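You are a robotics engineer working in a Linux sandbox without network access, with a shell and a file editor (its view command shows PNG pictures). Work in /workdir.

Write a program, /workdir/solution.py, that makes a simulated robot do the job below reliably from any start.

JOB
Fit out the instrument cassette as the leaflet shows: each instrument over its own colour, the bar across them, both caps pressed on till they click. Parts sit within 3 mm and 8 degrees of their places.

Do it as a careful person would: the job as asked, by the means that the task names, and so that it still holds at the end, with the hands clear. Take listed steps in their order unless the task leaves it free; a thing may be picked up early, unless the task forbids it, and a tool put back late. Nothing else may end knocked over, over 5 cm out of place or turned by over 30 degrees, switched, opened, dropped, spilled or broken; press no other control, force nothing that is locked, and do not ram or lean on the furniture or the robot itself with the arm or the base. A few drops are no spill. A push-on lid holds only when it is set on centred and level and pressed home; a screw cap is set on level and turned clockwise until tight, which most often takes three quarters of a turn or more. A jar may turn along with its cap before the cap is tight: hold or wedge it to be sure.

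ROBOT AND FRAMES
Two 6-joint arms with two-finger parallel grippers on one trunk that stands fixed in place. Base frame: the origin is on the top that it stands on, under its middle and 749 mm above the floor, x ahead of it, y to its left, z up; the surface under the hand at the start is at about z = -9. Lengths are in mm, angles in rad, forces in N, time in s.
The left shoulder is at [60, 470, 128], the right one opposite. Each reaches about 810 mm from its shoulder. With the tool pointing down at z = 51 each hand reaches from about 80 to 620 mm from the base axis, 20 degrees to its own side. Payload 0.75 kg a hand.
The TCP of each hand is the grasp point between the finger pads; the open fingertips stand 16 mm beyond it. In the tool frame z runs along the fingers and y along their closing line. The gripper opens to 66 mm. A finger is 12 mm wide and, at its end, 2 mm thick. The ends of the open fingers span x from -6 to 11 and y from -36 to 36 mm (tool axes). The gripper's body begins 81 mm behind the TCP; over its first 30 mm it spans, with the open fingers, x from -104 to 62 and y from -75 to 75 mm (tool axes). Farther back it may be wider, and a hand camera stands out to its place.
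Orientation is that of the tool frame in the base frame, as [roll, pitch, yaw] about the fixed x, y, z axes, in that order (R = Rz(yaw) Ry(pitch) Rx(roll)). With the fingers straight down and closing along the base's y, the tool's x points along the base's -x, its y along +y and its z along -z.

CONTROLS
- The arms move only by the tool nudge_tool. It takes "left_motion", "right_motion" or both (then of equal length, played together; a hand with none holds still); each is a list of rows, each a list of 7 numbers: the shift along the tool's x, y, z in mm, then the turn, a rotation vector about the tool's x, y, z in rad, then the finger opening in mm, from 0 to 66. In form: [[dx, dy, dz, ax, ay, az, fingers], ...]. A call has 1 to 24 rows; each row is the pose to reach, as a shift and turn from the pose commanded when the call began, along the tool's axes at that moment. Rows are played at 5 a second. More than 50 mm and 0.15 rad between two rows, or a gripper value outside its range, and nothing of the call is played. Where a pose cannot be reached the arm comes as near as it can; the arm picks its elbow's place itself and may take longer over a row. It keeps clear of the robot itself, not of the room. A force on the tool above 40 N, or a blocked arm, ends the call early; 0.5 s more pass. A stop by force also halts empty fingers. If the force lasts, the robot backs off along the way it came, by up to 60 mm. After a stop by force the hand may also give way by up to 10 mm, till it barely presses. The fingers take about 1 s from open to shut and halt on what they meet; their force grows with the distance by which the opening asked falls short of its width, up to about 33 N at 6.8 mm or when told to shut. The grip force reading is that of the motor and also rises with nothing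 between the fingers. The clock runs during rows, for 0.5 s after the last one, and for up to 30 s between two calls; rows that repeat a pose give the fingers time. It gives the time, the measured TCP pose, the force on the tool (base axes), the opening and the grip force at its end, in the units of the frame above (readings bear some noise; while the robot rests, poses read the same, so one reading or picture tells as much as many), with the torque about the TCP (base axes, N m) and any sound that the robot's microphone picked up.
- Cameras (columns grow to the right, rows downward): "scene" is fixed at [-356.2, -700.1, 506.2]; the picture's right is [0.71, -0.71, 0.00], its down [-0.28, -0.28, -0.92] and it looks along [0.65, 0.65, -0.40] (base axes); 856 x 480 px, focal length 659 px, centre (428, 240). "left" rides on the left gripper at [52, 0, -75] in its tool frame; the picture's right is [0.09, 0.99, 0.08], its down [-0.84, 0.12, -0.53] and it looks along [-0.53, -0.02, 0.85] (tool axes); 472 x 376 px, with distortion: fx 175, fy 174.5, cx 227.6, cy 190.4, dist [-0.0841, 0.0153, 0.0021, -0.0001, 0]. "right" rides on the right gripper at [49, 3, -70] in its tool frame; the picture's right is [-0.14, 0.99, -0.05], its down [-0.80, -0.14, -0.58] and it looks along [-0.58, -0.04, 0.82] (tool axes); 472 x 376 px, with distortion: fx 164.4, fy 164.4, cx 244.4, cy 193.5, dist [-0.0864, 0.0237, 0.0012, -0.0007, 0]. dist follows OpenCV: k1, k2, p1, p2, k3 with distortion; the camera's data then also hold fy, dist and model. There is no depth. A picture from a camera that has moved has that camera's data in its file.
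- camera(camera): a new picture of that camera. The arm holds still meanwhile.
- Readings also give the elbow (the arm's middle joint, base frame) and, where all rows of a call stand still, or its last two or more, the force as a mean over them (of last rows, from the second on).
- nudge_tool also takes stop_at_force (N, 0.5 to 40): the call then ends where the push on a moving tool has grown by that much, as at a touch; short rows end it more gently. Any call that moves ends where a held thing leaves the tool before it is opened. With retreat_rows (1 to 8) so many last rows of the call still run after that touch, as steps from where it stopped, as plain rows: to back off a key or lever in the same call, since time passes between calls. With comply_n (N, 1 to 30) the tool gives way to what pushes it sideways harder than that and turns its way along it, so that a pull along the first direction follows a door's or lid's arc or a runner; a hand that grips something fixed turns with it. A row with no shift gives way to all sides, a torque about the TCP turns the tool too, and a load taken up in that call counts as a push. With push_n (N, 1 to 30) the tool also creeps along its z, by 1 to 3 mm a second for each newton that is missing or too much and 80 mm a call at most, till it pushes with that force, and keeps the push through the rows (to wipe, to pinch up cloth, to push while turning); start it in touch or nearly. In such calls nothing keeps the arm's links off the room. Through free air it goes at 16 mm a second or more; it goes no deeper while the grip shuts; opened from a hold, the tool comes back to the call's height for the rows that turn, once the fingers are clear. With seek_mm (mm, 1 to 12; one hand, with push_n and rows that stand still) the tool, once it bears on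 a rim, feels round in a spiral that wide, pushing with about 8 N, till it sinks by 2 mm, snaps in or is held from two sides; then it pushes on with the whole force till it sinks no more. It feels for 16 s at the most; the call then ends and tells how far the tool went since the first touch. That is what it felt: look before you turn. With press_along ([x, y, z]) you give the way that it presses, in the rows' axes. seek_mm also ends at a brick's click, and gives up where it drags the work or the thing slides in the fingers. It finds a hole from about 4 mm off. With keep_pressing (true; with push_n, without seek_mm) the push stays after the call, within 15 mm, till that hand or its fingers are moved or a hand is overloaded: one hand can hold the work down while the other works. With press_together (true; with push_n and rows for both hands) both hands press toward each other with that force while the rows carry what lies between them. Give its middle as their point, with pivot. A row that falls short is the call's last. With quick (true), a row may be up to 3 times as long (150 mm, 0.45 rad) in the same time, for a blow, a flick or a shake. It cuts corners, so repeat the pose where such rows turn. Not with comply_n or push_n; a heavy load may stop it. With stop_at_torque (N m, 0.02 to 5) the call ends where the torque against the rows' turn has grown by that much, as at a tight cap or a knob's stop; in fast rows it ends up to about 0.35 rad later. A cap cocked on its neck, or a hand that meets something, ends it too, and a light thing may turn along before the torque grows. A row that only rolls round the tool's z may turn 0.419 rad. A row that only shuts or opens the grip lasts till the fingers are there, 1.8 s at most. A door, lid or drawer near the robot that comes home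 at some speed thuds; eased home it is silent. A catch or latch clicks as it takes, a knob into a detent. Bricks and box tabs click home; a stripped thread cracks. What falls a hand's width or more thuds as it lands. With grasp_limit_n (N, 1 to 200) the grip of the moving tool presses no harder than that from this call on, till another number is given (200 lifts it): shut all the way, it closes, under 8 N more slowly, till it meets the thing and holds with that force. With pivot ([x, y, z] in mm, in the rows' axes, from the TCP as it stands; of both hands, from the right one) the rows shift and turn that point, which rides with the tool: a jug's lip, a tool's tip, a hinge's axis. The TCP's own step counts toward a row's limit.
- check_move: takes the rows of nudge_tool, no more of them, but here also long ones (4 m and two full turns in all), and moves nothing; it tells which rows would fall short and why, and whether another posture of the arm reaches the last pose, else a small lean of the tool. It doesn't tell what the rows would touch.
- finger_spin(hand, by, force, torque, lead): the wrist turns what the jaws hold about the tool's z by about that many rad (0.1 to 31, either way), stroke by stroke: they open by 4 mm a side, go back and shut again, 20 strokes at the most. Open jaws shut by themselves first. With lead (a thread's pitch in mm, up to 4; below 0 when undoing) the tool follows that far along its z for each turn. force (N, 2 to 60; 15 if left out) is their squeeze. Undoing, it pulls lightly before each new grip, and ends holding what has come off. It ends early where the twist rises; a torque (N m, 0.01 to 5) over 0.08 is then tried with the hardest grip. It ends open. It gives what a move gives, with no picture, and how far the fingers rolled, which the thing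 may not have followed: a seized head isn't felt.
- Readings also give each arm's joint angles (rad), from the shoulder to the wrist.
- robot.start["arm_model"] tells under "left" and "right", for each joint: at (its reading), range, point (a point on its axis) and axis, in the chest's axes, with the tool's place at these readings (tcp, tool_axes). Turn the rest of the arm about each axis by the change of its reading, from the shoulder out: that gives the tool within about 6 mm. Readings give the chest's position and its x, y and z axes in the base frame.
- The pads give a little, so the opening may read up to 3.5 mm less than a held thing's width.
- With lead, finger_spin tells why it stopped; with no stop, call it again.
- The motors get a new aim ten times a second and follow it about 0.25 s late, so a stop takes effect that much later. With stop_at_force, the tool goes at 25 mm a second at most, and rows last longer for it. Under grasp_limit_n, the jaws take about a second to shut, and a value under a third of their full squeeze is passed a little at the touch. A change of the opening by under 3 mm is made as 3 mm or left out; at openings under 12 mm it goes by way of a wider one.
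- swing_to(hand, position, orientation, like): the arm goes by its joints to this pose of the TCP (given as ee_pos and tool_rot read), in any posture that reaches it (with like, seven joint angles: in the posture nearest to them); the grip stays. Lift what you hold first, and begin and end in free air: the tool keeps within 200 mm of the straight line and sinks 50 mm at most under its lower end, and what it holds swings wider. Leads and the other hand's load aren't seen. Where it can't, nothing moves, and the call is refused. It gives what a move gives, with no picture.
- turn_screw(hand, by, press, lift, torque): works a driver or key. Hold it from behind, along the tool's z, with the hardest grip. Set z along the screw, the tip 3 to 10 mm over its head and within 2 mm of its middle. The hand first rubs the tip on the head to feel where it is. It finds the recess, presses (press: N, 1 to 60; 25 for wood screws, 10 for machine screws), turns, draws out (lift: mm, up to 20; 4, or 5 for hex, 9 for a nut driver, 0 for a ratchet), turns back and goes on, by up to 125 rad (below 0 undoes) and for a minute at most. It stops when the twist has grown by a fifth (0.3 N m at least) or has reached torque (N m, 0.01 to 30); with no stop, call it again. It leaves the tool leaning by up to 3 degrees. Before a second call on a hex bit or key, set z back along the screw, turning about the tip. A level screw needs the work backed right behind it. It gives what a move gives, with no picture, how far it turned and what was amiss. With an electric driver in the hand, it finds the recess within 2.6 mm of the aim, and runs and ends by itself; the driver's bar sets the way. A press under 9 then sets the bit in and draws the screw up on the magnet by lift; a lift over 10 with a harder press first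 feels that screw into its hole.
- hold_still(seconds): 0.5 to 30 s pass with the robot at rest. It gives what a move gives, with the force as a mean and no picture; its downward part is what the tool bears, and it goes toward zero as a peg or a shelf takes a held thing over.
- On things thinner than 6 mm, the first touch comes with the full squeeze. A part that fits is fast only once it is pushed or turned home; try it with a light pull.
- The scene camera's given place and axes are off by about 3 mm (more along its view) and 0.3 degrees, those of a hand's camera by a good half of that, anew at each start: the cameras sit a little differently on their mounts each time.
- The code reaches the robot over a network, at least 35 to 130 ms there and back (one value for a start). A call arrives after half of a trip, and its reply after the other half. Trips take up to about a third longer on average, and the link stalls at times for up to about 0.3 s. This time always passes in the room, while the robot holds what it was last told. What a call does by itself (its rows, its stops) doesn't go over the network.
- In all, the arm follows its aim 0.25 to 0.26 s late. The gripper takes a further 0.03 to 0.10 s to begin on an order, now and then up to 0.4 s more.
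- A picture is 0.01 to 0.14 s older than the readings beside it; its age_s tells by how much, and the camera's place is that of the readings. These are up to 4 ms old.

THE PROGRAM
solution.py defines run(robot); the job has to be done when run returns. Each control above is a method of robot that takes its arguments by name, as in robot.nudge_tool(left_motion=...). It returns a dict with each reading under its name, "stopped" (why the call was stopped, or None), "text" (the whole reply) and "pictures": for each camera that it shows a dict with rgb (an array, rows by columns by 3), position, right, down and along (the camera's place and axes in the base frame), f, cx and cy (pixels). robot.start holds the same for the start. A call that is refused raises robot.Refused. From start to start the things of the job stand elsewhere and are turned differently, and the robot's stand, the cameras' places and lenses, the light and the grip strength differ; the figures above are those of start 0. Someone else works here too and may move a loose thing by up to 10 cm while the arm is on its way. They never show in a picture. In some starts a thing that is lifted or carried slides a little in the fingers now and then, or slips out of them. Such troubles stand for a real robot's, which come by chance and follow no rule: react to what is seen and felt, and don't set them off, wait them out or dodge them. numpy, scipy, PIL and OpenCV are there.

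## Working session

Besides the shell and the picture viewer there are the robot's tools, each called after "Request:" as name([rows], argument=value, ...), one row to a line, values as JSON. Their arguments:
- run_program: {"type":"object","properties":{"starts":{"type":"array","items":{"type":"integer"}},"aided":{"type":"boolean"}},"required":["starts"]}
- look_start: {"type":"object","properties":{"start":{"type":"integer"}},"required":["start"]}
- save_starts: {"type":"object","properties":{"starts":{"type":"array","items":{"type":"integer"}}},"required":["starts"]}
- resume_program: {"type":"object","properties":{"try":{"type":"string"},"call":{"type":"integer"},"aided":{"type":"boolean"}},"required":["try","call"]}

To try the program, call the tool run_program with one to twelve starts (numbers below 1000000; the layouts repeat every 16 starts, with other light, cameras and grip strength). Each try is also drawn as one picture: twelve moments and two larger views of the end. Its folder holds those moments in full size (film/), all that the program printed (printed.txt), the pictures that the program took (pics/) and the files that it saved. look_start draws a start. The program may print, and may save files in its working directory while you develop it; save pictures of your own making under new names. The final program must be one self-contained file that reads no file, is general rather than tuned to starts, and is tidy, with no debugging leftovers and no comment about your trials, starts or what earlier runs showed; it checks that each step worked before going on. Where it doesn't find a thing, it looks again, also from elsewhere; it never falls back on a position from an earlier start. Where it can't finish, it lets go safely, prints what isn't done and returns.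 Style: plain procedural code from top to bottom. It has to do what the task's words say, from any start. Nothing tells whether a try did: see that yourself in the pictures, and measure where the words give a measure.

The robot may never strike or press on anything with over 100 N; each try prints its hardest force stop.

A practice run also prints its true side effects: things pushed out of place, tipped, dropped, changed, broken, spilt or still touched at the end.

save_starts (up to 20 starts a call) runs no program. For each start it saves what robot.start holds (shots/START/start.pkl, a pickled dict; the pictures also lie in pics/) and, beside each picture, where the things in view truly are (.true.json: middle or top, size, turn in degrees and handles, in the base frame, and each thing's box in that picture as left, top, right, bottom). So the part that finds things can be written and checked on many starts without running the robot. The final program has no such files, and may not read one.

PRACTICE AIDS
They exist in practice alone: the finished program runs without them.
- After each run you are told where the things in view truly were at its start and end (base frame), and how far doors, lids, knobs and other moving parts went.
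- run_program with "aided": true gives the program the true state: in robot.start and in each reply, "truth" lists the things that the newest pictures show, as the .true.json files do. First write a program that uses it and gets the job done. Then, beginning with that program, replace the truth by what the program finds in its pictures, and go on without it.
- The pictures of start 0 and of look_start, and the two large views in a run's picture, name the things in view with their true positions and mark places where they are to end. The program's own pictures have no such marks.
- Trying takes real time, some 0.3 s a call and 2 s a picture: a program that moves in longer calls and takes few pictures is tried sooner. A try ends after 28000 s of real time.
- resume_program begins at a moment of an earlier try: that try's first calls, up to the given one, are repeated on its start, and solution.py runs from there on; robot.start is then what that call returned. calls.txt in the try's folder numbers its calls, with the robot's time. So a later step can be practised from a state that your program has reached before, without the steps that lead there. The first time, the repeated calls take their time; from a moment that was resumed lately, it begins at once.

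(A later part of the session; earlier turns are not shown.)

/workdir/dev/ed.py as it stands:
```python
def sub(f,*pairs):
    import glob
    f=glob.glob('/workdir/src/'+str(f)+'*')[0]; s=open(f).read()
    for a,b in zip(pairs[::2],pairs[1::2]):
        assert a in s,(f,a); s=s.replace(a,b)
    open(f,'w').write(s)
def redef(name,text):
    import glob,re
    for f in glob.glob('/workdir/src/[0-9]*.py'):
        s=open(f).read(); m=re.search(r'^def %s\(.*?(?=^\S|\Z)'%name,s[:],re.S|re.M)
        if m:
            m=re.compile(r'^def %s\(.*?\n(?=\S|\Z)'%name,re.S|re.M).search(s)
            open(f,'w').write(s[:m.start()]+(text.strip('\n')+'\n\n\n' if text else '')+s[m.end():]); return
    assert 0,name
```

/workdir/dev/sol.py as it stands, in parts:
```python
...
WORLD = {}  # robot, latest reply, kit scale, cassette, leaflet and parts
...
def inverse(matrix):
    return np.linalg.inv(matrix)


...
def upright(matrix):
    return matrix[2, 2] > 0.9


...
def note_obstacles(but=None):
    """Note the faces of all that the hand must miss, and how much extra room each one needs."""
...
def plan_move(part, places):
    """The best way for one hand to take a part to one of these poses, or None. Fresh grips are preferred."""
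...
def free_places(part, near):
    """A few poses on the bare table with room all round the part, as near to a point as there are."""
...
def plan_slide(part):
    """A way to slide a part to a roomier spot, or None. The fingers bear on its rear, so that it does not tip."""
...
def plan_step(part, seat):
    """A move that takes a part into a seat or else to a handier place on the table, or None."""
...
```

```bash
cd /workdir && cat src/68_look.py && cat src/50_obstacles.py
```

```text
# ---------------------------------------------------------------- looking

def table_views(variant):
    """Pictures of the whole table from both hands. Each variant has stations of its own."""
    leaflet = min([corner[0] for wedge in WORLD["leaflets"] for corner in wedge[2::4]], default=np.inf)
    pictures, farthest = [], max(leaflet - 150, 390)
    for hand, side in SIDES.items():
        take_turn(hand)
        stations = [(300, 400, -1.9 if side > 0 else 2.9), (220, 230, 3.3), (220, 130, 2.6),
                    (320, 120, 0), (420, 270, 0), (440, 380, -0.5 if side > 0 else 0)]
        for x, y, yaw in stations:
            station = min(x, farthest), (y - 35 * variant) * side, 230 - 25 * abs(variant)
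            travel(hand, drawn_in(hand, pointing_down(station, -yaw * side)), WIDE_OPEN)
            pictures.append(look(hand))
        park(hand)
        pictures.append(look(hand))
    return pictures


def survey(kinds):
    """Note where these parts lie, looking again from elsewhere for any that do not show."""
    for variant, least in ((0, 0.45), (1, 0.4), (-1, 0.25)):
        missing = collections.Counter(kinds) - collections.Counter(part["kind"] for part in WORLD["parts"])
        if missing:
            pictures = table_views(variant)
            found = spot_parts(pictures, missing.elements(), occupied(), least)
            WORLD["parts"] += [{"kind": kind, "place": place, "support": 0.85, "tried": []} for kind, place in found]
    WORLD.update(rails=rack_rails(WORLD["parts"]), walls=find_walls(pictures[:len(pictures) // 2]))
    LOG.append(("world", pickle.dumps({k: WORLD[k] for k in ("rails", "walls", "parts", "leaflets")})))  #DBG


def track_cassette(picture):
    """Update the cassette's pose, and that of all in it, from a picture; whether it showed."""
    view = locate_cassette(picture)
    if view is not None:
        seen = picture["view"] @ inverse(view)
        note("cassette", picture["id"], picture["votes"], picture["fit"], (inverse(WORLD["cassette"]) @ seen)[:3, 3], 1000 * turn_of(inverse(WORLD["cassette"]) @ seen))  #DBG
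        WORLD["cassette"] = seen
        for part in WORLD["parts"]:
            if "seat" in part:
                part["place"] = seen @ part["seat"]
    else: note("no cassette", picture["id"])  #DBG
    return view is not None


def find_cassette(hand):
    """See from above where the cassette is now."""
    for x, y in ((-40, 50), (-40, 130), (-40, -30), (-110, 50)):
        stand = pointing_down(WORLD["cassette"][:3, 3] + (x, y * SIDES[hand], 120))
        travel(hand, drawn_in(hand, stand), WIDE_OPEN)
        if track_cassette(look(hand)):
            return
    raise RuntimeError("the cassette was not found")


def view_of(part, hand, tool, shift=(0, 0, 0)):
    """A picture of a part from above this pose of the tool."""
    travel(hand, overlook(hand, part, tool, shift), WIDE_OPEN)
    return look(hand)


def ring_views(kind, place):
    """Pictures of a part's place from those of its four sides that the nearer hand can get to."""
    middle, pictures = middle_of(kind, place), []
    hand, shift = "left" if middle[1] > 0 else "right", (100 - 0.25 * size_of(kind)[0], 0, 0)
    tools = [pointing_down(middle, yaw_of(place) + quarter * np.pi / 2) for quarter in range(4)]
    take_turn(hand)
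    for tool in sorted(tools, key=lambda tool: joints_for(hand, tool)[5]):
        with contextlib.suppress(NoWay):
            pictures.append(view_of({"kind": kind, "place": place}, hand, tool, shift))
    return pictures or [look(hand)]


def look_over(part, hand, tool):
    """Measure a loose part from above."""
    kind, picture = part["kind"], view_of(part, hand, tool)
    place, support = best_fit([picture], kind, nearby(kind, part["place"]), freedom(kind, part["place"]))
    note("over", picture["id"], (inverse(part["place"]) @ place)[:3, 3], support)  #DBG
    LOG.append(("fit", picture["id"], kind, place, "over"))  #DBG
    if support < min(0.7, part["support"] - 0.15 - 0.15 * (not upright(place))):
        raise Setback(f"the {kind} is not where it was")
    part["place"] = place


def examine(kind, rough, taken):
    """Pose, support and pictures of a part near a rough pose; one that lies well off it gets a second look."""
    for _ in range(2):
        pictures = ring_views(kind, rough)
        place, support = how_it_lies(pictures, kind, rough, taken)
        note("lies", pictures[0]["id"], place[:3, 3], place[2, :3], support)  #DBG
        LOG.extend(("fit", picture["id"], kind, place, "lies", rough) for picture in pictures)  #DBG
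        if support < 0.4 or length(place[:3, 3] - rough[:3, 3]) < (120 if support > 0.85 else 60):
            break
        rough = place
    return place, support, pictures


def sightings(kind, last, taken):
    """Rough poses at which a part may lie: its last one, then whatever looks like it on the table."""
    yield last
    for variant in (0, 1):
        pictures, refuted = table_views(variant), []
        for _ in range(3):
            for _, rough in spot_parts(pictures, [kind], taken + refuted, 0.15):
                yield rough
                refuted.append(extent(kind, rough, 3))


def find_again(part):
    """Search for a part that has been moved or has fallen, and note how it lies; whether it sits in its seat."""
    kind, last, seat, finds = part["kind"], part["place"], part.pop("seat", None), []
    taken = fixtures() + [extent(other["kind"], other["place"]) for other in WORLD["parts"]
                          if other is not part and (other["kind"] == kind or other["kind"] in WHITE and kind in WHITE)]
    for rough in sightings(kind, last, taken):
        finds.append(examine(kind, rough, taken))
        place, support, pictures = max(finds, key=lambda find: find[1] - surprise(find[0], last))
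        at_seat = seat is not None and length(place[:3, 3] - last[:3, 3]) < 25
        if support - surprise(place, last) > (0.5 if at_seat else 0.75 - 0.1 * (kind == "bar")):
            break
    if support < 0.5:
        raise RuntimeError(f"the {kind} was not found")
    if kind in INSTRUMENTS and length(place[:3, 3] - last[:3, 3]) > 25:
        place = right_way_round(pictures, kind, place)
    elif kind in INSTRUMENTS and place[:3, 0] @ last[:3, 0] < 0:
        place = place @ pose(turn=(0, 0, np.pi))
    part.update(place=place, support=np.clip(part["support"] - 0.1, 0.5, support))
    if seat is not None and kind != "cap" and sits(kind, place, seat):
        part["seat"] = seat
    return "seat" in part


# ---------------------------------------------------------------- obstacles

def stereo_points(first, second):
    """World points of the corners that two pictures from nearby places share."""
    greys = [cv2.cvtColor(picture["rgb"], cv2.COLOR_RGB2GRAY) for picture in (first, second)]
    corners = cv2.goodFeaturesToTrack(greys[0], 900, 0.01, 4)
    if corners is None:
        return np.zeros((0, 3))
    origin, ray = first["view"][:3, 3], rays(first, corners) @ first["view"][:3, :3].T
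    guess = pixels_of(second, origin + 330 * ray).astype(np.float32)
    tracked, found, _ = cv2.calcOpticalFlowPyrLK(*greys, corners, guess[:, None].copy(), winSize=(11, 11),
                                                 maxLevel=2, flags=cv2.OPTFLOW_USE_INITIAL_FLOW)
    other = rays(second, tracked) @ second["view"][:3, :3].T
    across = np.cross(ray, other)
    depth = (np.cross(second["view"][:3, 3] - origin, other) * across).sum(1) / (length(across) ** 2 + 1e-12)
    points = origin + ray * depth[:, None]
    miss = length(pixels_of(second, points) - tracked[:, 0])
    return points[(found[:, 0] > 0) & (miss < 0.6) & (depth > 140) & (depth < 600)]


def find_leaflets(points):
    """The leaning sheets among these points, each as the corners of a wedge that holds it."""
    points = points[(points[:, 2] > 45) & (points[:, 2] < 330) & (points[:, 0] > 380)]
    chance, wedges = np.random.default_rng(0), []
    while len(points) >= 25:
        terms, sheet = np.c_[np.ones(len(points)), points[:, 1:]], np.zeros(len(points), bool)
        for _ in range(400):
            three = chance.choice(len(points), 3, replace=False)
            plane = np.linalg.lstsq(terms[three], points[three, 0], rcond=None)[0]
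            on = abs(terms @ plane - points[:, 0]) < 10
            ys = np.sort(points[on, 1])
            gaps = ys[:-1][np.diff(ys) > 70] + 1
            on &= np.searchsorted(gaps, points[:, 1]) == np.searchsorted(gaps, points[three[0], 1])
            if abs(plane[1]) < 0.8 and -0.1 < plane[2] < 1 and on.sum() > sheet.sum():
                sheet = on
        if sheet.sum() < 25:
            break
        plane = np.linalg.lstsq(terms[sheet], points[sheet, 0], rcond=None)[0]
        ends = points[sheet, 1].min() - 25, points[sheet, 1].max() + 25
        wedges.append([(plane @ (1, y, z) + back, y, z) for y in ends for z in (0, 300) for back in (0, 300)])
        note("leaflet", sheet.sum(), len(points), plane, np.array(ends), points[sheet, 2].max())  #DBG
        points = points[(points[:, 1] < ends[0]) | (points[:, 1] > ends[1])]
    return wedges


def look_ahead(hand):
    """Stereo points of what stands behind the work area on this hand's side."""
    side, pictures = SIDES[hand], []
    for y in (-25, -55):
        follow(hand, [pointing_down((360, y + 210 * side, 190), lean=(-1.05, 0))])
        pictures.append(look(hand))
    park(hand)
    return stereo_points(*pictures)


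def table_edge(pictures):
    """A frame on the table's left edge, from the sharpest long line in these pictures."""
    best = 0, pose()
    for yaw in np.arange(-0.2, 0.2, 0.008):
        frame, ys = pose((300, 0, 0), (0, 0, yaw)), np.arange(520, 800, MAP_CELL)
        grid, steps, total = apply(frame, np.dstack(np.meshgrid(range(-300, 260, 8), ys, 0))), 0, 1e-3
        for colours, weights in overhead_views(pictures, grid):
            shades = np.log(np.maximum(colours, 0) + 0.2) @ SHADES
            weights = weights[3:] * (weights[:-3] > 0) * np.any(grid[:-3, :, :2] > (185, 590), axis=2)
            steps += (np.clip(shades[3:] - shades[:-3], -0.1, 0.1) * weights[..., None]).sum(1)
            total += weights.sum(1)
        strength = length(steps) / (total + 0.3 * total.max())
        best = max(best, (strength.max(), frame @ pose((0, ys[strength.argmax()] + 3, 0))), key=lambda b: b[0])
    note("edge", best[0], best[1][:2, 3], yaw_of(best[1]))  #DBG
    return best[1]


def find_walls(pictures):
    """The walls to the left and ahead, as corners of boxes. They stand clear of the table and all on it."""
    edge = table_edge(pictures)
    inside = [apply(inverse(edge), part["place"][:3, 3]) + 58 for part in WORLD["parts"]]
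    inside += [apply(inverse(edge), corner) - (17, 60, 0) for wedge in WORLD["leaflets"] for corner in wedge[2::4]]
    x, y, _ = np.max(inside + [(200, 14, 0)], axis=0)
    return [apply(edge, box((2000, 2000, 2000), shift)) for shift in ((0, y + 1000, -500), (x + 1000, -500, -500))]


def robot_columns():
    """The robot's pole and the bases of its arms, each as corners of a hull."""
    ring = np.exp(2j * np.pi * (np.arange(8) + 0.5) / 8)
    columns = [(0, 62, 150), (0, 35, 700)]
    columns += [(complex(*shoulder(hand)[:2]), *size) for hand in SIDES for size in ((106, 20), (72, 190))]
    return [[(c.real, c.imag, z) for c in centre + radius * ring for z in (0, top)] for centre, radius, top in columns]


def fixtures():
    return WORLD["walls"] + WORLD["leaflets"] + robot_columns()


def rack_rails(parts):
    """The two rails on which the instruments lie side by side, each as corners of a box."""
    places = [part["place"] for part in parts if part["kind"] in INSTRUMENTS]
    if len(places) < 3:
        return []
    middles = np.array([place[:3, 3] for place in places])
    rack = min(places, key=lambda place: abs(apply(inverse(place), middles)[:, 0]).sum())
    across = apply(inverse(rack), middles)[:, 1]
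    size, middle = (14, np.ptp(across) + 40, 9.5), (across.min() + across.max()) / 2
    return [apply(rack, box(size, (x * WORLD["scale"], middle, 0))) for x in (-40, 40)]


def cassette_box(size, shift=(0, 0, -FLOOR_HEIGHT)):
    return apply(WORLD["cassette"], box(size, shift) * WORLD["scale"])


def occupied(but=None):
    """The hulls of the fixtures, the cassette and the known parts."""
    parts = [extent(part["kind"], part["place"], 3) for part in WORLD["parts"] if part is not but]
    return fixtures() + [cassette_box((296, 186, 23))] + parts


def note_obstacles(but=None):
    """Note the faces of all that the hand must miss, and how much extra room each one needs."""
    hulls = [extent(part["kind"], part["place"]) for part in WORLD["parts"] if part is not but]
    hulls += WORLD["rails"]
    hulls += [cassette_box(size, (x, 0, 0)) for x in POSTS for size in ((12, 12, BAR_SEAT), (8, 8, POST_TOP))]
    hulls += [cassette_box((5, 179, 23), (141.5 * side, 0, 0)) for side in (-1, 1)]
    hulls += [cassette_box((288, 5, 23), (0, 87 * side, 0)) for side in (-1, 1)]
    groups = (hulls, 0), (robot_columns(), 7), (WORLD["walls"] + WORLD["leaflets"], WORLD["berth"])
    WORLD["obstacles"] = [(ConvexHull(hull), room) for group, room in groups for hull in group]


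@functools.lru_cache(maxsize=None)
def hand_points(opening):
    """Points on the fingers and on the body of the hand, in its tool frame."""
    fingers = []
    for z in (*range(16, -30, -5), -38, -52, -68):
        spans = np.reshape([np.interp(-z, -FINGER[:, 0], column) for column in FINGER.T[1:]], (2, 2))
        xs, ys = (np.linspace(a, b, 2 + int((b - a) / (7 if z > -30 else 20))) for a, b in spans)
        fingers += [(x, side * (opening / 2 + y), z) for side in (-1, 1) for x in xs for y in ys]
    body = [point for spans in HAND_BODY
            for point in itertools.product(*(np.linspace(a, b, 2 + (b - a) // 45) for a, b in spans))]
    return np.array(fingers), np.array(body)


def clearances(hand, tool, opening, load=()):
    """The room, up to 15 mm, that each obstacle leaves the hand and the points of a load in it."""
    fingers, body = (apply(tool, points) for points in hand_points(round(opening)))
    q = joints_for(hand, tool)
    elbow = apply(pose(shoulder(hand), (0, 0, q[0])) @ pose(turn=(0, q[1], 0)), [(-22, -30, 320), (-22, 30, 320)])
    points = np.vstack([fingers, body, elbow, apply(tool, np.reshape(load, (-1, 3)))])
    guarded = apply(forward_kinematics(hand, q), KEEP_OUT[:, :3]) - (*shoulder(hand)[:2], 50)
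    guarded[:, 2] = np.maximum(guarded[:, 2], 0)
    rooms = [body[:, 2].min() - 20, min(length(guarded) - KEEP_OUT[:, 3] - 5)]
    low, high = points.min(0) - 25, points.max(0) + 25
    for hull, extra in WORLD["obstacles"]:
        near = np.all(hull.min_bound < high) and np.all(hull.max_bound > low)
        rooms.append((points @ hull.equations[:, :3].T + hull.equations[:, 3]).max(1).min() - extra if near else 15)
    return np.minimum(rooms, 15)


def keel(kind):
    """Points along the middle of a part's underside, from end to end."""
    return np.outer(np.linspace(-0.5, 0.5, 12), size_of(kind) * (1, 0, 0))


def travel(hand, goal, opening=None):
    """Go from a pose clear of the table to another, by the plainest way that is free and does not sag.

    A way may come as near to each obstacle as its ends are.
    """
    if ARMS[hand]["adrift"]:
        renew_command(hand)
    start, width = tool_pose(hand), max(WORLD["reply"][hand + "_gripper_width"], opening or 0)
    load, routes, lacks = ARMS[hand]["load"], [[]], []
    load = apply(load["held"], keel(load["part"]["kind"])) if load else [(0, 0, TCP_TO_TIP)]
    for height in (115, 160):
        ends = [drawn_in(hand, raised(end, max(height - end[2, 3], 0))) for end in (start, goal)]
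        middle = (ends[0][:3, 3] + ends[1][:3, 3]) / 2
        detours = [[drawn_in(hand, pose((x, min(middle[1], 380), middle[2]) - end[:3, 3]) @ end) for end in ends]
                   for x in (330, 250)]
        routes += [ends[:1] + detour + ends[1:] for detour in [[]] + detours]
    for route in routes:
        knots = [joints_for(hand, tool) for tool in (start, *route, goal)]
        steps = [tool_pose(hand, q) for a, b in zip(knots, knots[1:])
                 for q in np.linspace(a, b, 2 + int(length((a - b) * (9, 9, 9, 4, 4, 3))))]
        rooms = np.array([[*clearances(hand, tool, width, load), apply(tool, load)[:, 2].min() + 8 - CARRY_HEIGHT]
                          for tool in steps])
        due = np.minimum(rooms[[0, -1]].min(0) - 2, 8)
        lacks.append((due - rooms).max() + 30 * (not all(reachable(hand, tool, 0.02) for tool in route)))
        if lacks[-1] < 0:
            break
    if len(lacks) > 1: note("travel", np.array(lacks), (due - rooms).max(0).argmax() - rooms.shape[1], start[:3, 3].round(), goal[:3, 3].round())  #DBG
    if min(lacks) > 28 or clearances(hand, goal, width).min() < -20:
        raise NoWay(f"the {hand} arm has no free way")
    follow(hand, routes[np.argmin(lacks)] + [goal], opening)


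def parking(hand):
    return pointing_down((320, 370 * SIDES[hand], 210))


def park(hand):
    """Take a hand that is clear of the table to its own side."""
    travel(hand, parking(hand), WIDE_OPEN)
    renew_command(hand)


def take_turn(hand):
    """Get the other hand out of the way."""
    if WORLD["working"] != hand:
        park(WORLD["working"])
    WORLD["working"] = hand
```

```bash
cd /workdir && cp -r src dev/src_046 && cat > /tmp/e.py <<'EOF'
import sys
sys.path.insert(0,'/workdir/dev')
from ed import *
redef('plan_step', '''def plan_step(part, seat):
    """A move that takes a part into a seat or else to a handier place on the table, or None.

    A cap slips out of an awkward grip, so it is rather slid to where there is more room.
    """
    note_obstacles(but=part)
    target = WORLD["cassette"] @ seat
    direct = upright(part["place"]) and plan_move(part, [target])
    move = direct or plan_move(part, free_places(part, target[:2, 3] - (170, 0)))
    awkward = not move or (part["kind"] == "cap" and upright(part["place"]) and move["strain"] > 9)
    sliding = awkward and plan_slide(part)
    if sliding:
        return dict(sliding, cost=sliding["cost"] + 60)
    if direct:
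        return dict(move, seat=inverse(WORLD["cassette"]) @ move["target"])
    return move and dict(move, cost=move["cost"] + 30)
''')
EOF
python3 /tmp/e.py; grep -n "tried" src/*.py; grep -h -A14 "==== cap" runs/046_start113/notes.txt | cut -c1-170 | head -70
```

```text
src/65_plan.py:121:    for option, tried in itertools.product(options, part["tried"]):
src/65_plan.py:122:        option["cost"] += 2 * (length((option["grip"] - tried)[:3, :3].ravel()) < 0.3)
src/65_plan.py:132:                               least=0 if len(part["tried"]) < 4 else -3) for target in targets]
src/68_look.py:27:            WORLD["parts"] += [{"kind": kind, "place": place, "support": 0.85, "tried": []} for kind, place in found]
src/70_handle.py:46:    part["tried"].append(plan["grip"])
592 ==== cap
592 refused left hand would fall short: row 7, 8 (row 7: the arm would meet the robot's body; short by 4.0 mm and 0.035 rad; another
608 over 137 [ 1.18  1.07 -0.  ] 0.96
608 plan left 0.52 [-1.35 -2.34 19.62] [ 0.08  0.15 -0.99] [0.49 0.85 0.17]
610 near 138 [ 0.08  0.24 -0.  ] 0.75
612 settle 1 [0.97 0.24 0.51]
613 settle 1 [ 0.84 -0.19  0.26]
615 grip 18.8 19.99 [-0.23  0.69  0.53]
617 held 139 [0. 0. 0. 0. 0. 0.] 0. 0.
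623 held 140 [0. 0. 0. 0. 0. 0.] 0. 0.
623 cassette 140 (array([0, 0]), array([-20.,   7.]), 108) [np.int64(64)] [-0.13  0.1  -0.46] [-1.56  1.12 -0.21]
625 held 141 [0. 0. 0. 0. 0. 0.] 0. 0.
625 cassette 141 (array([0, 0]), array([-22.,   7.]), 105) [np.int64(62)] [ 0.19 -0.17 -0.1 ] [ 0.79  0.32 -0.22]
626 hop 0 [0. 0.] [0.01 0.84 1.47 0.01 0.85 1.52] [ 3.  -1.4  5.9]
627 down [0.03 0.92 0.08 0.03 0.86 0.09] [ 3.2 -1.9 13.1]
--
634 ==== cap
634 refused left hand would fall short: row 8 (row 8: the arm would meet the robot's body; short by 61.0 mm and 0.035 rad; another p
634 refused left hand would fall short: row 8 (row 8: the arm would meet the robot's body; short by 5.0 mm and 0.0 rad; no clear pos
634 refused left hand would fall short: row 7, 8 (row 7: the arm would meet the robot's body; short by 6.0 mm and 0.017 rad; another
650 over 142 [ 1.32  0.25 -0.01] 0.79
650 refused left hand would fall short: row 7, 8 (row 7: the arm would meet the robot's body; short by 19.0 mm and 0.052 rad; anothe
650 refused left hand would fall short: row 7, 8 (row 7: the arm would meet the robot's body; short by 4.0 mm and 0.035 rad; another
650 refused left hand would fall short: row 7, 8 (row 7: the arm would meet the robot's body; short by 19.0 mm and 0.052 rad; anothe
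650 refused left hand would fall short: row 7, 8 (row 7: the arm would meet the robot's body; short by 4.0 mm and 0.035 rad; another
650 refused left hand would fall short: row 7, 8 (row 7: the arm would meet the robot's body; short by 19.0 mm and 0.052 rad; anothe
650 refused left hand would fall short: row 7, 8 (row 7: the arm would meet the robot's body; short by 4.0 mm and 0.035 rad; another
650 refused left hand would fall short: row 7, 8 (row 7: the arm would meet the robot's body; short by 19.0 mm and 0.052 rad; anothe
650 refused left hand would fall short: row 7, 8 (row 7: the arm would meet the robot's body; short by 4.0 mm and 0.035 rad; another
650 refused left hand would fall short: row 8 (row 8: the arm would meet the robot's body; short by 55.0 mm and 0.017 rad; another p
650 refused left hand would fall short: row 7, 8 (row 7: the arm would meet the robot's body; short by 6.0 mm and 0.052 rad; another
--
672 ==== cap
682 cassette 144 (array([0, 0]), array([-41., -11.]), 144) [np.int64(103)] [ 0.   -0.16  0.48] [ 0.78 -2.37  0.27]
687 refused left hand would fall short: row 7 (row 7: the arm would meet the robot's body; short by 25.0 mm and 0.175 rad; no clear 
687 refused left hand would fall short: row 7 (row 7: the arm would meet the robot's body; short by 15.0 mm and 0.105 rad; no clear 
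687 refused left hand would fall short: row 7 (row 7: the arm would meet the robot's body; short by 17.0 mm and 0.105 rad; no clear 
687 refused left hand would fall short: row 7 (row 7: the arm would meet the robot's body; short by 25.0 mm and 0.175 rad; no clear 
687 refused left hand would fall short: row 7 (row 7: the arm would meet the robot's body; short by 15.0 mm and 0.105 rad; no clear 
687 refused left hand would fall short: row 7 (row 7: the arm would meet the robot's body; short by 17.0 mm and 0.105 rad; no clear 
687 refused left hand would fall short: row 6, 7 (row 6: the arm would meet the robot's body; short by 4.0 mm and 0.017 rad; no clea
687 refused left hand would fall short: row 7 (row 7: the arm would meet the robot's body; short by 26.0 mm and 0.244 rad; no clear 
687 refused left hand would fall short: row 7 (row 7: the arm would meet the robot's body; short by 11.0 mm and 0.087 rad; no clear 
687 refused left hand would fall short: row 7 (row 7: the arm would meet the robot's body; short by 9.0 mm and 0.105 rad; no clear p
687 refused left hand would fall short: row 7 (row 7: the arm would meet the robot's body; short by 13.0 mm and 0.157 rad; no clear 
687 refused left hand would fall short: row 7 (row 7: the arm would meet the robot's body; short by 16.0 mm and 0.175 rad; no clear 
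687 refused left hand would fall short: row 7 (row 7: the arm would meet the robot's body; short by 5.0 mm and 0.07 rad; no clear po
```

```bash
cd /workdir && cat > /tmp/e.py <<'EOF'
import sys
sys.path.insert(0,'/workdir/dev')
from ed import *
sub('65','''    awkward = not move or (part["kind"] == "cap" and upright(part["place"]) and move["strain"] > 9)
    sliding = awkward and plan_slide(part)
''','''    cap_on_table = part["kind"] == "cap" and upright(part["place"]) and part["place"][2, 3] < 2
    sliding = (not move or (cap_on_table and move["cost"] > 9)) and plan_slide(part)
''')
EOF
python3 /tmp/e.py; cat src/00_head.py; python3 build.py; grep -n "def freedom" -A12 src/*.py; grep -n "def upright(" -A5 src/*.py
```

```text
"""Fit out the instrument cassette: combs, instruments, accessories, bar, caps.

The arms are soft and misread their joints, so each is first calibrated against the
perforated floor of the cassette. The hand cameras then survey the table. Every part is
measured close up, gripped, measured again in the fingers, lined up with its place,
lowered till it is seated, and checked after the fingers have let go.

Poses are 4 x 4 matrices in mm. The world is the base frame with z = 0 on the table.
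The cassette's frame lies in the middle of its floor, with x toward the pockets.
A part's "place" is its pose in the world, its "seat" its pose in the cassette, and
"held" its pose in the tool's frame. "Support" tells how well a picture bears a pose out.
"""
import collections
import contextlib
import functools
import itertools
import pickle, time, traceback  #DBG

import cv2
import numpy as np
from scipy.optimize import linear_sum_assignment
from scipy.spatial import ConvexHull, cKDTree
from scipy.spatial.transform import Rotation

# The robot.
SIDES = {"left": 1, "right": -1}
SHOULDER = np.array([60, 470, 128.1])
UPPER_ARM = np.array([59.5, 0, 300])
FOREARM = 300
WRIST_TO_TCP = 199.8
TCP_TO_TIP = 16
JOINT_LOW = np.array([-2.9, -1.7, 0.45, -1.4, 0.25, -3.0])
JOINT_HIGH = np.array([2.9, 1.17, 2.95, 1.4, 2.15, 3.0])
JOINT_LAG = np.array([[-1.5, -36, -14, -2, -6, -3], [1.5, -1, 2, 2, 5, 3]]) / 1000  # going down, up
WIDE_OPEN, PICK_GAP, NARROW_GAP, RELEASE_GAP, SLIDE_GAP = 66, 16, 7, 8, 30
PITCHES = (0, 0.17, -0.17, 0.33, -0.33, 0.47, -0.47, 0.6, -0.6, -0.75)  # about the closing line
LEANS = (0, 0.15, -0.15, 0.3, -0.3, 0.45, -0.45)  # along the closing line
BERTHS = (7, -4, -15)  # the room left to the hulls of walls and leaflets, from the usual to the least
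# Sections of a finger: tool z, its span in x, its span in y beyond half the opening.
FINGER = np.array([(16, -4, 6, 0, 1.5), (0, -9, 10, 1, 8), (-20, -15, 14, 2, 16),
                   (-38, -22, 19, 3.5, 23), (-52, -26, 28, 4, 25), (-68, -22, 22, 4, 25)])
# The hand's rail, camera, bracket and wrist, as spans along the tool's x, y and z.
HAND_BODY = [((-30, 30), (-75, 75), (-105, -70)), ((30, 66), (-24, 24), (-110, -68)),
             ((-115, -30), (-24, 24), (-135, -88)), ((-42, 42), (-42, 42), (-240, -110))]
# Points of the tool, and how far the robot keeps each of them from the axis of the arm's base.
KEEP_OUT = np.array([(0, 37, -26, 137), (0, -37, -26, 137), (0, 16, -87, 157), (0, -16, -87, 157)])
# Expected size of an arm's errors: joint zeros, camera shift and turn, base shift and tilt.
ARM_ERRORS = np.array([0.05] * 6 + [1.5, 1.5, 2.5] + [0.003] * 3 + [2, 2, 2] + [0.008] * 2)

# The cassette, at a kit scale of 1.
HOLE_PITCH = np.array([6.734, 6.863])
HOLE_COUNT = np.array([40, 23])
FIRST_HOLE = np.array([-131.3, -75.25])
FLOOR_HEIGHT = 4
SLOTS = -104.8 + 26 * np.arange(7)
PATCH_ROW = 63.5
COMB_ROW = 32.9
POSTS = (-130.8, 77.2)
POCKETS = {"dispenser": (114.6, -55.8, 0), "bur holder": (114.6, 0, 0), "pot": (114.6, 55.9, 0)}
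INSTRUMENT_SEAT, BAR_SEAT, CAP_SEAT = 9.5, 21, 34
RAIL_TOP, RIM_TOP, POST_TOP = 5, 8, 42.5

# The parts: length, width and height; the spans of their hue (degrees), saturation and
# brightness against the table; the mix of red, green and blue that sets them off.
Kind = collections.namedtuple("Kind", "size hues saturations values contrast")
HANDLE = (108, 11, 11)
KINDS = {
    "comb": Kind((184.7, 13.3, 20.3), (168, 196), (0.36, 1), (0.2, 1.5), (-2.4, 1, 1)),
    "red": Kind(HANDLE, (-1, 13), (0.56, 1), (0.5, 4), (1, -1.2, 0)),
    "orange": Kind(HANDLE, (20, 34), (0.74, 1), (0.7, 4), (1, 0, -1)),
    "yellow": Kind(HANDLE, (42, 58), (0.62, 1), (0.6, 4), (0, 1, -1)),
    "green": Kind(HANDLE, (112, 150), (0.38, 1), (0.35, 4), (-1.7, 1.5, 0)),
    "blue": Kind(HANDLE, (208, 236), (0.45, 1), (0.4, 4), (-1.2, 0, 1)),
    "purple": Kind(HANDLE, (260, 296), (0.34, 1), (0.35, 4), (0, -1.5, 1.3)),
    "bur holder": Kind((35.2, 20.5, 27.8), (-27, -10), (0.4, 1), (0.4, 4), (1.3, -1.5, 0)),
    "bar": Kind((223, 15.3, 11.4), (-180, 180), (0, 0.15), (0.2, 0.69), (-0.8, -0.8, -0.8)),
    "black": Kind(HANDLE, (-180, 180), (0, 0.25), (0, 0.48), (-1, -1, -1)),
    "pot": Kind((28.2, 28.2, 33), (17, 33), (0.68, 1), (0.3, 4), (1, 0, -1.2)),
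    "dispenser": Kind((26.5, 26.5, 31.3), (10, 65), (0.06, 0.24), (1.05, 4), (1.2, 0.6, -0.6)),
    "cap": Kind((19.4, 19.4, 15.5), (10, 65), (0.06, 0.24), (0.95, 4), (1.2, 0.6, -0.6)),
}
INSTRUMENTS = ("red", "orange", "yellow", "green", "blue", "purple", "black")
LONG = ("comb", "bar", *INSTRUMENTS)
WHITE, GREY, ROUND = ("dispenser", "cap"), ("bar", "black"), ("pot", "cap")
SHADES = np.array([(0.5, 2), (0.5, 0), (0.5, -2)])  # from red, green and blue to light and warmth
# The bends of the instruments' tips, the same at both ends. The red one has its mirror at +x.
BENT_TIP = (72, 78 - 4j)
TIPS = {"orange": (66, 78 - 5.5j), "yellow": (66, 72.5 - 4j, 78 + 3j), "green": (66, 72 + 2.7j, 77.5 - 2.7j)}
# Where a hole, a ring or the burs mark one face of a part.
MARKS = {"bar": (104, 0, 11.4), "bur holder": (0, 0, 33.5), "cap": (0, 0, 0),
         "dispenser": (0, 0, 31.3), "pot": (0, 0, 33)}
TEETH = (-65, -39, -13, 13, 39, 65)
RACK_HEIGHT, CARRY_HEIGHT, SLIDE = 13.5, 62, 60

SHARP_EDGE = 0.2  # the contrast from which an edge counts in full
MAP_CELL = 2.0  # the size of a cell in maps of the table

ARMS = {}  # by hand: command, joints, opening, lags and errors
WORLD = {}  # robot, latest reply, kit scale, cassette, leaflet and parts
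LOG = []  #DBG


def note(*items):  #DBG
    LOG.append(("note", WORLD["reply"]["time_s"], " ".join(np.array2string(np.asarray(i), precision=2, suppress_small=True, max_line_width=200) if isinstance(i, (np.ndarray, float)) else str(i) for i in items)))  #DBG


src/60_parts.py:111:def freedom(kind, place):
src/60_parts.py-112-    """How far the shift and turn of a part that lies at rest may differ from a rough guess."""
src/60_parts.py-113-    if kind in INSTRUMENTS:
src/60_parts.py-114-        return 10, 10, 0.1, 0, 0.003, 0.2
src/60_parts.py-115-    return 10, 10, 0.05, 0, 0, 0.2 * (kind not in ROUND or abs(place[2, 2]) < 0.9)
src/60_parts.py-116-
src/60_parts.py-117-
src/60_parts.py-118-def off_ground(kind, place):
src/60_parts.py-119-    """How high a part's lowest point is above the table or the cassette's floor."""
src/60_parts.py-120-    inside = np.all(abs(middle_of(kind, inverse(WORLD["cassette"]) @ place)[:2]) < (144, 89))
src/60_parts.py-121-    return apply(place, np.vstack(shape_of(kind)[0]))[:, 2].min() - FLOOR_HEIGHT * inside
src/60_parts.py-122-
src/60_parts.py-123-
src/10_geometry.py:39:def upright(matrix):
src/10_geometry.py-40-    return matrix[2, 2] > 0.9
src/10_geometry.py-41-
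src/10_geometry.py-42-
src/10_geometry.py-43-def tips_of(tool):
src/10_geometry.py-44-    return apply(tool, (0, 0, TCP_TO_TIP))
```

Request:
run_program(starts=[129,145,161,120,130])

```text
start 129: the program ran to its end; ended at 800 s after 639 calls; force stops 0; side effects: none; picture: runs/047_start129/film.png
truly, at the start (base frame, mm): instrument comb middle [97.0, 139.0, 1.0], turned 24.0 degrees; instrument comb middle [210.0, -183.0, 1.0], turned 34.0 degrees; red mirror middle [276.0, 499.0, 10.0], turned -89.0 degrees; orange probe middle [276.0, 540.0, 10.0], turned -89.0 degrees; yellow explorer middle [283.0, 292.0, 10.0], turned 91.0 degrees; green scaler middle [281.0, 332.0, 10.0], turned -89.0 degrees; blue plugger middle [279.0, 416.0, 10.0], turned -89.0 degrees; purple burnisher middle [281.0, 375.0, 10.0], turned -89.0 degrees; black excavator middle [278.0, 458.0, 10.0], turned -89.0 degrees; dappen pot middle [146.0, -39.0, 7.0], turned 90.0 degrees; bur holder middle [69.0, -224.0, 11.0], turned -45.0 degrees; pellet dispenser middle [304.0, -250.0, 7.0], turned -59.0 degrees; hold-down bar middle [210.0, -107.0, -4.0], turned 12.0 degrees; bar cap middle [385.0, 607.0, -2.0], turned 96.0 degrees; instrument cassette middle [310.0, 95.0, 14.0], turned -84.0 degrees; cassette leaflet middle [541.0, 125.0, 130.0], turned -90.0 degrees
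truly, at the end (base frame, mm): instrument comb middle [343.0, 124.0, 5.0], turned -84.0 degrees; instrument comb middle [275.0, 117.0, 5.0], turned -84.0 degrees; red mirror middle [302.0, 200.0, 10.0], turned -84.0 degrees; orange probe middle [305.0, 173.0, 10.0], turned -85.0 degrees; yellow explorer middle [306.0, 146.0, 10.0], turned -84.0 degrees; green scaler middle [308.0, 120.0, 10.0], turned -85.0 degrees; blue plugger middle [311.0, 93.0, 10.0], turned -85.0 degrees; purple burnisher middle [314.0, 68.0, 10.0], turned -84.0 degrees; black excavator middle [317.0, 40.0, 10.0], turned -85.0 degrees; dappen pot middle [381.0, -19.0, 11.0], turned -7.0 degrees; bur holder middle [323.0, -25.0, 15.0], turned 96.0 degrees; pellet dispenser middle [266.0, -30.0, 11.0], turned 96.0 degrees; hold-down bar middle [309.0, 121.0, 23.0], turned 96.0 degrees; bar cap middle [298.0, 227.0, 37.0], turned -39.0 degrees; bar cap middle [320.0, 14.0, 37.0], turned 97.0 degrees; model molar middle [340.0, -442.0, 19.0], turned -84.0 degrees
729 Trying again: the left arm stopped: stopped in row 22 (left hand): the arm was blocked (upper arm on something outside); the commanded pose is now the measured one
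The cassette is fitted out.

start 145: the program ran to its end; ended at 757 s after 575 calls; force stops 0; side effects: none; picture: runs/047_start145/film.png
truly, at the start (base frame, mm): instrument comb middle [97.0, 139.0, 1.0], turned 24.0 degrees; instrument comb middle [210.0, -183.0, 1.0], turned 34.0 degrees; red mirror middle [276.0, 499.0, 10.0], turned -89.0 degrees; orange probe middle [276.0, 540.0, 10.0], turned -89.0 degrees; yellow explorer middle [283.0, 292.0, 10.0], turned 91.0 degrees; green scaler middle [281.0, 332.0, 10.0], turned -89.0 degrees; blue plugger middle [279.0, 416.0, 10.0], turned -89.0 degrees; purple burnisher middle [281.0, 375.0, 10.0], turned -89.0 degrees; black excavator middle [278.0, 458.0, 10.0], turned -89.0 degrees; dappen pot middle [146.0, -39.0, 7.0], turned 90.0 degrees; bur holder middle [69.0, -224.0, 11.0], turned -45.0 degrees; pellet dispenser middle [304.0, -250.0, 7.0], turned -59.0 degrees; hold-down bar middle [210.0, -107.0, -4.0], turned 12.0 degrees; bar cap middle [385.0, 607.0, -2.0], turned 96.0 degrees; instrument cassette middle [310.0, 95.0, 14.0], turned -84.0 degrees; instrument rest middle [279.0, 416.0, 3.0], turned -89.0 degrees
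truly, at the end (base frame, mm): instrument comb middle [342.0, 124.0, 5.0], turned -84.0 degrees; instrument comb middle [275.0, 118.0, 5.0], turned -84.0 degrees; red mirror middle [301.0, 200.0, 10.0], turned -85.0 degrees; orange probe middle [304.0, 173.0, 10.0], turned -85.0 degrees; yellow explorer middle [306.0, 147.0, 10.0], turned -85.0 degrees; green scaler middle [309.0, 121.0, 10.0], turned -85.0 degrees; blue plugger middle [311.0, 94.0, 10.0], turned -85.0 degrees; purple burnisher middle [314.0, 68.0, 10.0], turned -84.0 degrees; black excavator middle [316.0, 40.0, 10.0], turned -85.0 degrees; dappen pot middle [381.0, -17.0, 11.0], turned 22.0 degrees; bur holder middle [324.0, -23.0, 15.0], turned 96.0 degrees; pellet dispenser middle [266.0, -29.0, 11.0], turned 96.0 degrees; hold-down bar middle [308.0, 122.0, 23.0], turned 96.0 degrees; bar cap middle [297.0, 228.0, 37.0], turned 128.0 degrees; bar cap middle [319.0, 15.0, 37.0], turned 95.0 degrees; model molar middle [340.0, -442.0, 19.0], turned -84.0 degrees
The cassette is fitted out.

start 161: the program ran to its end; ended at 824 s after 632 calls; force stops 0; side effects: none; picture: runs/047_start161/film.png
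truly, at the start (base frame, mm): instrument comb middle [97.0, 139.0, 1.0], turned 24.0 degrees; instrument comb middle [210.0, -183.0, 1.0], turned 34.0 degrees; red mirror middle [276.0, 499.0, 10.0], turned -89.0 degrees; orange probe middle [276.0, 540.0, 10.0], turned -89.0 degrees; yellow explorer middle [283.0, 292.0, 10.0], turned 91.0 degrees; green scaler middle [281.0, 332.0, 10.0], turned -89.0 degrees; blue plugger middle [279.0, 416.0, 10.0], turned -89.0 degrees; purple burnisher middle [281.0, 375.0, 10.0], turned -89.0 degrees; black excavator middle [278.0, 458.0, 10.0], turned -89.0 degrees; dappen pot middle [146.0, -39.0, 7.0], turned 90.0 degrees; bur holder middle [69.0, -224.0, 11.0], turned -45.0 degrees; pellet dispenser middle [304.0, -250.0, 7.0], turned -59.0 degrees; hold-down bar middle [210.0, -107.0, -4.0], turned 12.0 degrees; bar cap middle [385.0, 607.0, -2.0], turned 96.0 degrees; instrument cassette middle [310.0, 95.0, 14.0], turned -84.0 degrees; instrument rest middle [279.0, 416.0, 3.0], turned -89.0 degrees
truly, at the end (base frame, mm): instrument comb middle [342.0, 125.0, 5.0], turned -84.0 degrees; instrument comb middle [275.0, 119.0, 5.0], turned -84.0 degrees; red mirror middle [301.0, 202.0, 10.0], turned -84.0 degrees; orange probe middle [303.0, 175.0, 10.0], turned -85.0 degrees; yellow explorer middle [305.0, 148.0, 10.0], turned -84.0 degrees; green scaler middle [309.0, 122.0, 10.0], turned -84.0 degrees; blue plugger middle [310.0, 95.0, 10.0], turned -84.0 degrees; purple burnisher middle [315.0, 68.0, 10.0], turned -84.0 degrees; black excavator middle [315.0, 41.0, 10.0], turned -84.0 degrees; dappen pot middle [380.0, -17.0, 11.0], turned -1.0 degrees; bur holder middle [322.0, -21.0, 15.0], turned 96.0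 degrees; pellet dispenser middle [265.0, -28.0, 11.0], turned 96.0 degrees; hold-down bar middle [308.0, 123.0, 23.0], turned 96.0 degrees; bar cap middle [297.0, 229.0, 37.0], turned 128.0 degrees; bar cap middle [318.0, 16.0, 37.0], turned 169.0 degrees; model molar middle [340.0, -442.0, 19.0], turned -84.0 degrees
728 Trying again: the cap has moved
The cassette is fitted out.

start 120: the program ran to its end; ended at 747 s after 539 calls; force stops 0; side effects: none; picture: runs/047_start120/film.png
truly, at the start (base frame, mm): instrument comb middle [182.0, -7.0, 2.0], turned -82.0 degrees; instrument comb middle [130.0, -276.0, 2.0], turned -93.0 degrees; red mirror middle [376.0, 466.0, 11.0], turned 87.0 degrees; orange probe middle [367.0, 267.0, 11.0], turned 87.0 degrees; yellow explorer middle [374.0, 426.0, 11.0], turned -93.0 degrees; green scaler middle [371.0, 346.0, 11.0], turned 87.0 degrees; blue plugger middle [369.0, 307.0, 11.0], turned 87.0 degrees; purple burnisher middle [372.0, 386.0, 11.0], turned 87.0 degrees; black excavator middle [364.0, 228.0, 11.0], turned -93.0 degrees; dappen pot middle [472.0, -255.0, 8.0], turned -150.0 degrees; bur holder middle [460.0, -400.0, 12.0], turned -119.0 degrees; pellet dispenser middle [264.0, -264.0, 8.0], turned 66.0 degrees; hold-down bar middle [355.0, -206.0, -2.0], turned -4.0 degrees; bar cap middle [238.0, 168.0, 0.0], turned 29.0 degrees; instrument cassette middle [350.0, 38.0, 15.0], turned -90.0 degrees; cassette leaflet middle [600.0, 85.0, 128.0], turned -87.0 degrees
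truly, at the end (base frame, mm): instrument comb middle [387.0, 57.0, 6.0], turned 90.0 degrees; instrument comb middle [323.0, 57.0, 6.0], turned 90.0 degrees; red mirror middle [355.0, 133.0, 11.0], turned -89.0 degrees; orange probe middle [355.0, 107.0, 11.0], turned -90.0 degrees; yellow explorer middle [355.0, 82.0, 11.0], turned -90.0 degrees; green scaler middle [355.0, 57.0, 11.0], turned -90.0 degrees; blue plugger middle [355.0, 31.0, 11.0], turned -90.0 degrees; purple burnisher middle [356.0, 6.0, 11.0], turned -90.0 degrees; black excavator middle [355.0, -20.0, 11.0], turned -90.0 degrees; dappen pot middle [410.0, -81.0, 12.0], turned 33.0 degrees; bur holder middle [355.0, -81.0, 16.0], turned 90.0 degrees; pellet dispenser middle [300.0, -81.0, 12.0], turned -90.0 degrees; hold-down bar middle [355.0, 58.0, 23.0], turned -90.0 degrees; bar cap middle [354.0, 159.0, 37.0], turned -44.0 degrees; bar cap middle [355.0, -44.0, 37.0], turned 0.0 degrees; model premolar middle [300.0, -465.0, 25.0], turned -107.0 degrees
The cassette is fitted out.

start 130: the program ran to its end; ended at 707 s after 537 calls; force stops 0; side effects: none; picture: runs/047_start130/film.png
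truly, at the start (base frame, mm): instrument comb middle [148.0, 90.0, 3.0], turned -80.0 degrees; instrument comb middle [503.0, -174.0, 3.0], turned -137.0 degrees; red mirror middle [265.0, 448.0, 11.0], turned -117.0 degrees; orange probe middle [335.0, 586.0, 11.0], turned -117.0 degrees; yellow explorer middle [230.0, 379.0, 11.0], turned 63.0 degrees; green scaler middle [300.0, 517.0, 11.0], turned -116.0 degrees; blue plugger middle [317.0, 552.0, 11.0], turned -117.0 degrees; purple burnisher middle [282.0, 483.0, 11.0], turned -117.0 degrees; black excavator middle [247.0, 414.0, 11.0], turned -117.0 degrees; dappen pot middle [251.0, -105.0, 9.0], turned -64.0 degrees; bur holder middle [341.0, -72.0, 12.0], turned 3.0 degrees; pellet dispenser middle [339.0, -149.0, 9.0], turned 19.0 degrees; hold-down bar middle [285.0, -215.0, -2.0], turned -3.0 degrees; bar cap middle [89.0, 336.0, 0.0], turned 89.0 degrees; model premolar middle [398.0, -472.0, 24.0], turned -84.0 degrees; model incisor middle [346.0, -478.0, 25.0], turned -84.0 degrees
truly, at the end (base frame, mm): instrument comb middle [338.0, 140.0, 6.0], turned 96.0 degrees; instrument comb middle [276.0, 133.0, 6.0], turned -84.0 degrees; red mirror middle [299.0, 211.0, 11.0], turned -83.0 degrees; orange probe middle [301.0, 185.0, 11.0], turned -83.0 degrees; yellow explorer middle [305.0, 161.0, 11.0], turned -84.0 degrees; green scaler middle [307.0, 137.0, 11.0], turned -84.0 degrees; blue plugger middle [309.0, 112.0, 11.0], turned -84.0 degrees; purple burnisher middle [312.0, 86.0, 11.0], turned -84.0 degrees; black excavator middle [315.0, 62.0, 11.0], turned -84.0 degrees; dappen pot middle [376.0, 9.0, 12.0], turned 162.0 degrees; bur holder middle [322.0, 3.0, 16.0], turned -84.0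 degrees; pellet dispenser middle [269.0, -3.0, 12.0], turned -174.0 degrees; hold-down bar middle [307.0, 137.0, 23.0], turned -84.0 degrees; bar cap middle [318.0, 38.0, 37.0], turned -98.0 degrees; bar cap middle [296.0, 236.0, 37.0], turned 25.0 degrees; model molar middle [340.0, -421.0, 23.0], turned -84.0 degrees
The cassette is fitted out.
```

```bash
cd /workdir && awk '$1>=660' runs/047_start129/notes.txt | grep -v refused | cut -c1-200 | head -80; echo; awk '$1>=660' runs/047_start161/notes.txt | grep -v refused | cut -c1-200 | head -60
```

```text
660 over 143 [-1.18 -2.15 -0.  ] 0.74
660 plan left 65.12 [-1.8   1.07 30.89] [ 0.39  0.49 -0.78] [ 0.5  -0.82 -0.27]
670 near 144 [ 0.36  1.12 -0.02] 0.82
673 settle 1 [ 0.9   0.67 -0.43]
681 ==== cap
686 cassette 145 (array([0, 0]), array([-40., -15.]), 123) [np.int64(87)] [1.81 0.97 0.48] [-0.15 -2.7  -4.15]
690 travel [ 3.7   3.7  -3.17] -5 [243. 480. 104.] [198. 547. 104.]
698 travel [ 4.72  4.89 -4.79] -5 [197. 545. 105.] [216. 585. 127.]
706 travel [21.31 21.52 43.58 34.7  22.12 33.69 22.13] -8 [215. 582. 128.] [280. 536. 104.]
715 lies 146 [200.06 553.41   0.05] [-0.01  0.04  1.  ] 0.89
715 travel [27.64 27.63 47.54 37.55 27.69 33.8  22.15] -8 [280. 536. 104.] [235. 557.  99.]
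729 SETBACK the left arm stopped: stopped in row 22 (left hand): the arm was blocked (upper arm on something outside); the commanded pose is now the measured one
729 ==== cap
734 cassette 150 (array([0, 0]), array([-43., -13.]), 132) [np.int64(95)] [-0.03 -0.02 -0.  ] [-0.56  0.54  0.28]
748 travel [ 5.29  5.4  31.4  61.96  5.85 27.08 50.82] -8 [182. 547. 132.] [277. 530. 104.]
756 lies 151 [200.85 553.27  -0.18] [ 0. -0.  1.] 0.92
756 travel [19.08 19.08 46.97 65.46 19.14 32.88 50.96] -8 [279. 531. 104.] [232. 549. 100.]
766 over 155 [ 0.36 -0.17  0.  ] 0.96
766 plan left 0.83 [-5.18  0.   19.79] [ 0.32 -0.   -0.95] [ 0.95 -0.    0.32]
770 near 156 [ 0.39 -0.13  0.  ] 0.9
771 settle 1 [-0.15  0.47  1.54]
772 settle 1 [0.82 0.04 0.65]
774 grip 18.9 19.96 [-0.33  0.63 -0.42]
776 held 157 [0. 0. 0. 0. 0. 0.] 0. 0.
780 held 158 [0. 0. 0. 0. 0. 0.] 0. 0.
780 cassette 158 (array([0, 0]), array([-6.,  9.]), 156) [np.int64(148)] [0.4  0.24 0.47] [ 0.5  -0.18  0.54]
782 held 159 [0. 0. 0. 0. 0. 0.] 0. 0.
782 cassette 159 (array([0, 0]), array([-5., 12.]), 151) [np.int64(137)] [-0.07 -0.07  0.03] [-0.36  0.33  0.08]
784 hop 0 [0. 0.] [0.89 0.24 1.11 0.89 0.19 1.05] [ 3.8 -5.2  8.5]
785 down [1.47 0.68 0.74 1.47 0.61 0.88] [ 4.3 -8.2 14.6]
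786 press 6 [ 0.17 -0.67 -0.13] [ 2.1 -1.4 17.3]
787 heard snap
787 press 9 [ 0.47 -1.08 -1.07] [ 1.6 -0.7 18.3]
800 cpu 78.77

660 ==== cap
671 over 143 [ 1.02 -1.59 -0.  ] 0.71
671 plan left 65.83 [-2.03  0.49 30.92] [ 0.22  0.58 -0.78] [ 0.72 -0.64 -0.27]
681 near 144 [ 0.79 -0.26 -0.  ] 0.62
684 settle 1 [0.95 0.7  0.98]
692 ==== cap
697 cassette 145 (array([0, 0]), array([-41.,  -8.]), 145) [np.int64(104)] [ 0.04  0.07 -0.07] [-1.6  -0.54  0.15]
705 travel [14.16 14.16 -3.56] -4 [265. 502. 103.] [199. 549. 104.]
718 lies 146 [201.83 552.35  -0.36] [-0.  0.  1.] 0.85
725 over 150 [-0.01  0.29  0.  ] 0.8
725 plan left 0.5 [ 1.35  2.34 19.62] [-0.08 -0.15 -0.99] [-0.49 -0.85  0.17]
728 near 151 [-0.58 -0.77  0.  ] 0.06
728 SETBACK the cap has moved
728 ==== cap
737 cassette 152 (array([0, 0]), array([-40.,  -6.]), 144) [np.int64(104)] [-0.1  -0.15 -0.09] [ 0.96 -0.68 -0.09]
751 travel [31.05 31.18  2.72 -3.55] -4 [208. 581. 130.] [282. 552. 104.]
770 lies 153 [237.26 595.96  -0.26] [ 0. -0.  1.] 0.84
770 travel [21.33 21.18  3.62 -2.93] -4 [282. 553. 104.] [251. 553.  94.]
790 over 157 [-0.17  0.37  0.  ] 0.89
790 plan left 0.88 [-4.49  2.59 19.79] [ 0.28 -0.16 -0.95] [ 0.82 -0.47  0.32]
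794 near 158 [ 0.6  -0.34 -0.01] 0.62
795 settle 1 [-0.76  0.15 -0.16]
796 settle 1 [ 0.39 -0.82  0.12]
798 grip 19.6 19.99 [-0.81  0.32 -0.47]
800 held 159 [0. 0. 0. 0. 0. 0.] 0. 0.
807 held 160 [0. 0. 0. 0. 0. 0.] 0. 0.
807 cassette 160 (array([0, 0]), array([-5., 15.]), 159) [np.int64(145)] [0.15 0.06 0.42] [-0.36  0.93 -0.01]
808 held 161 [0. 0. 0. 0. 0. 0.] 0. 0.
808 cassette 161 (array([0, 0]), array([-1., 15.]), 161) [np.int64(147)] [-0.16  0.42 -0.12] [ 0.22 -1.07 -0.28]
810 hop 0 [0. 0.] [-0.48 -0.33  0.29 -0.48 -0.37  0.34] [ 2.7 -4.1  6.9]
811 down [-0.13 -0.13  0.14 -0.13 -0.2   0.2 ] [-8.1 10.   7.5]
812 heard snap
812 press 6 [ 0.18 -0.25 -1.  ] [ 3.3 -3.1 17.6]
824 cpu 77.61
```

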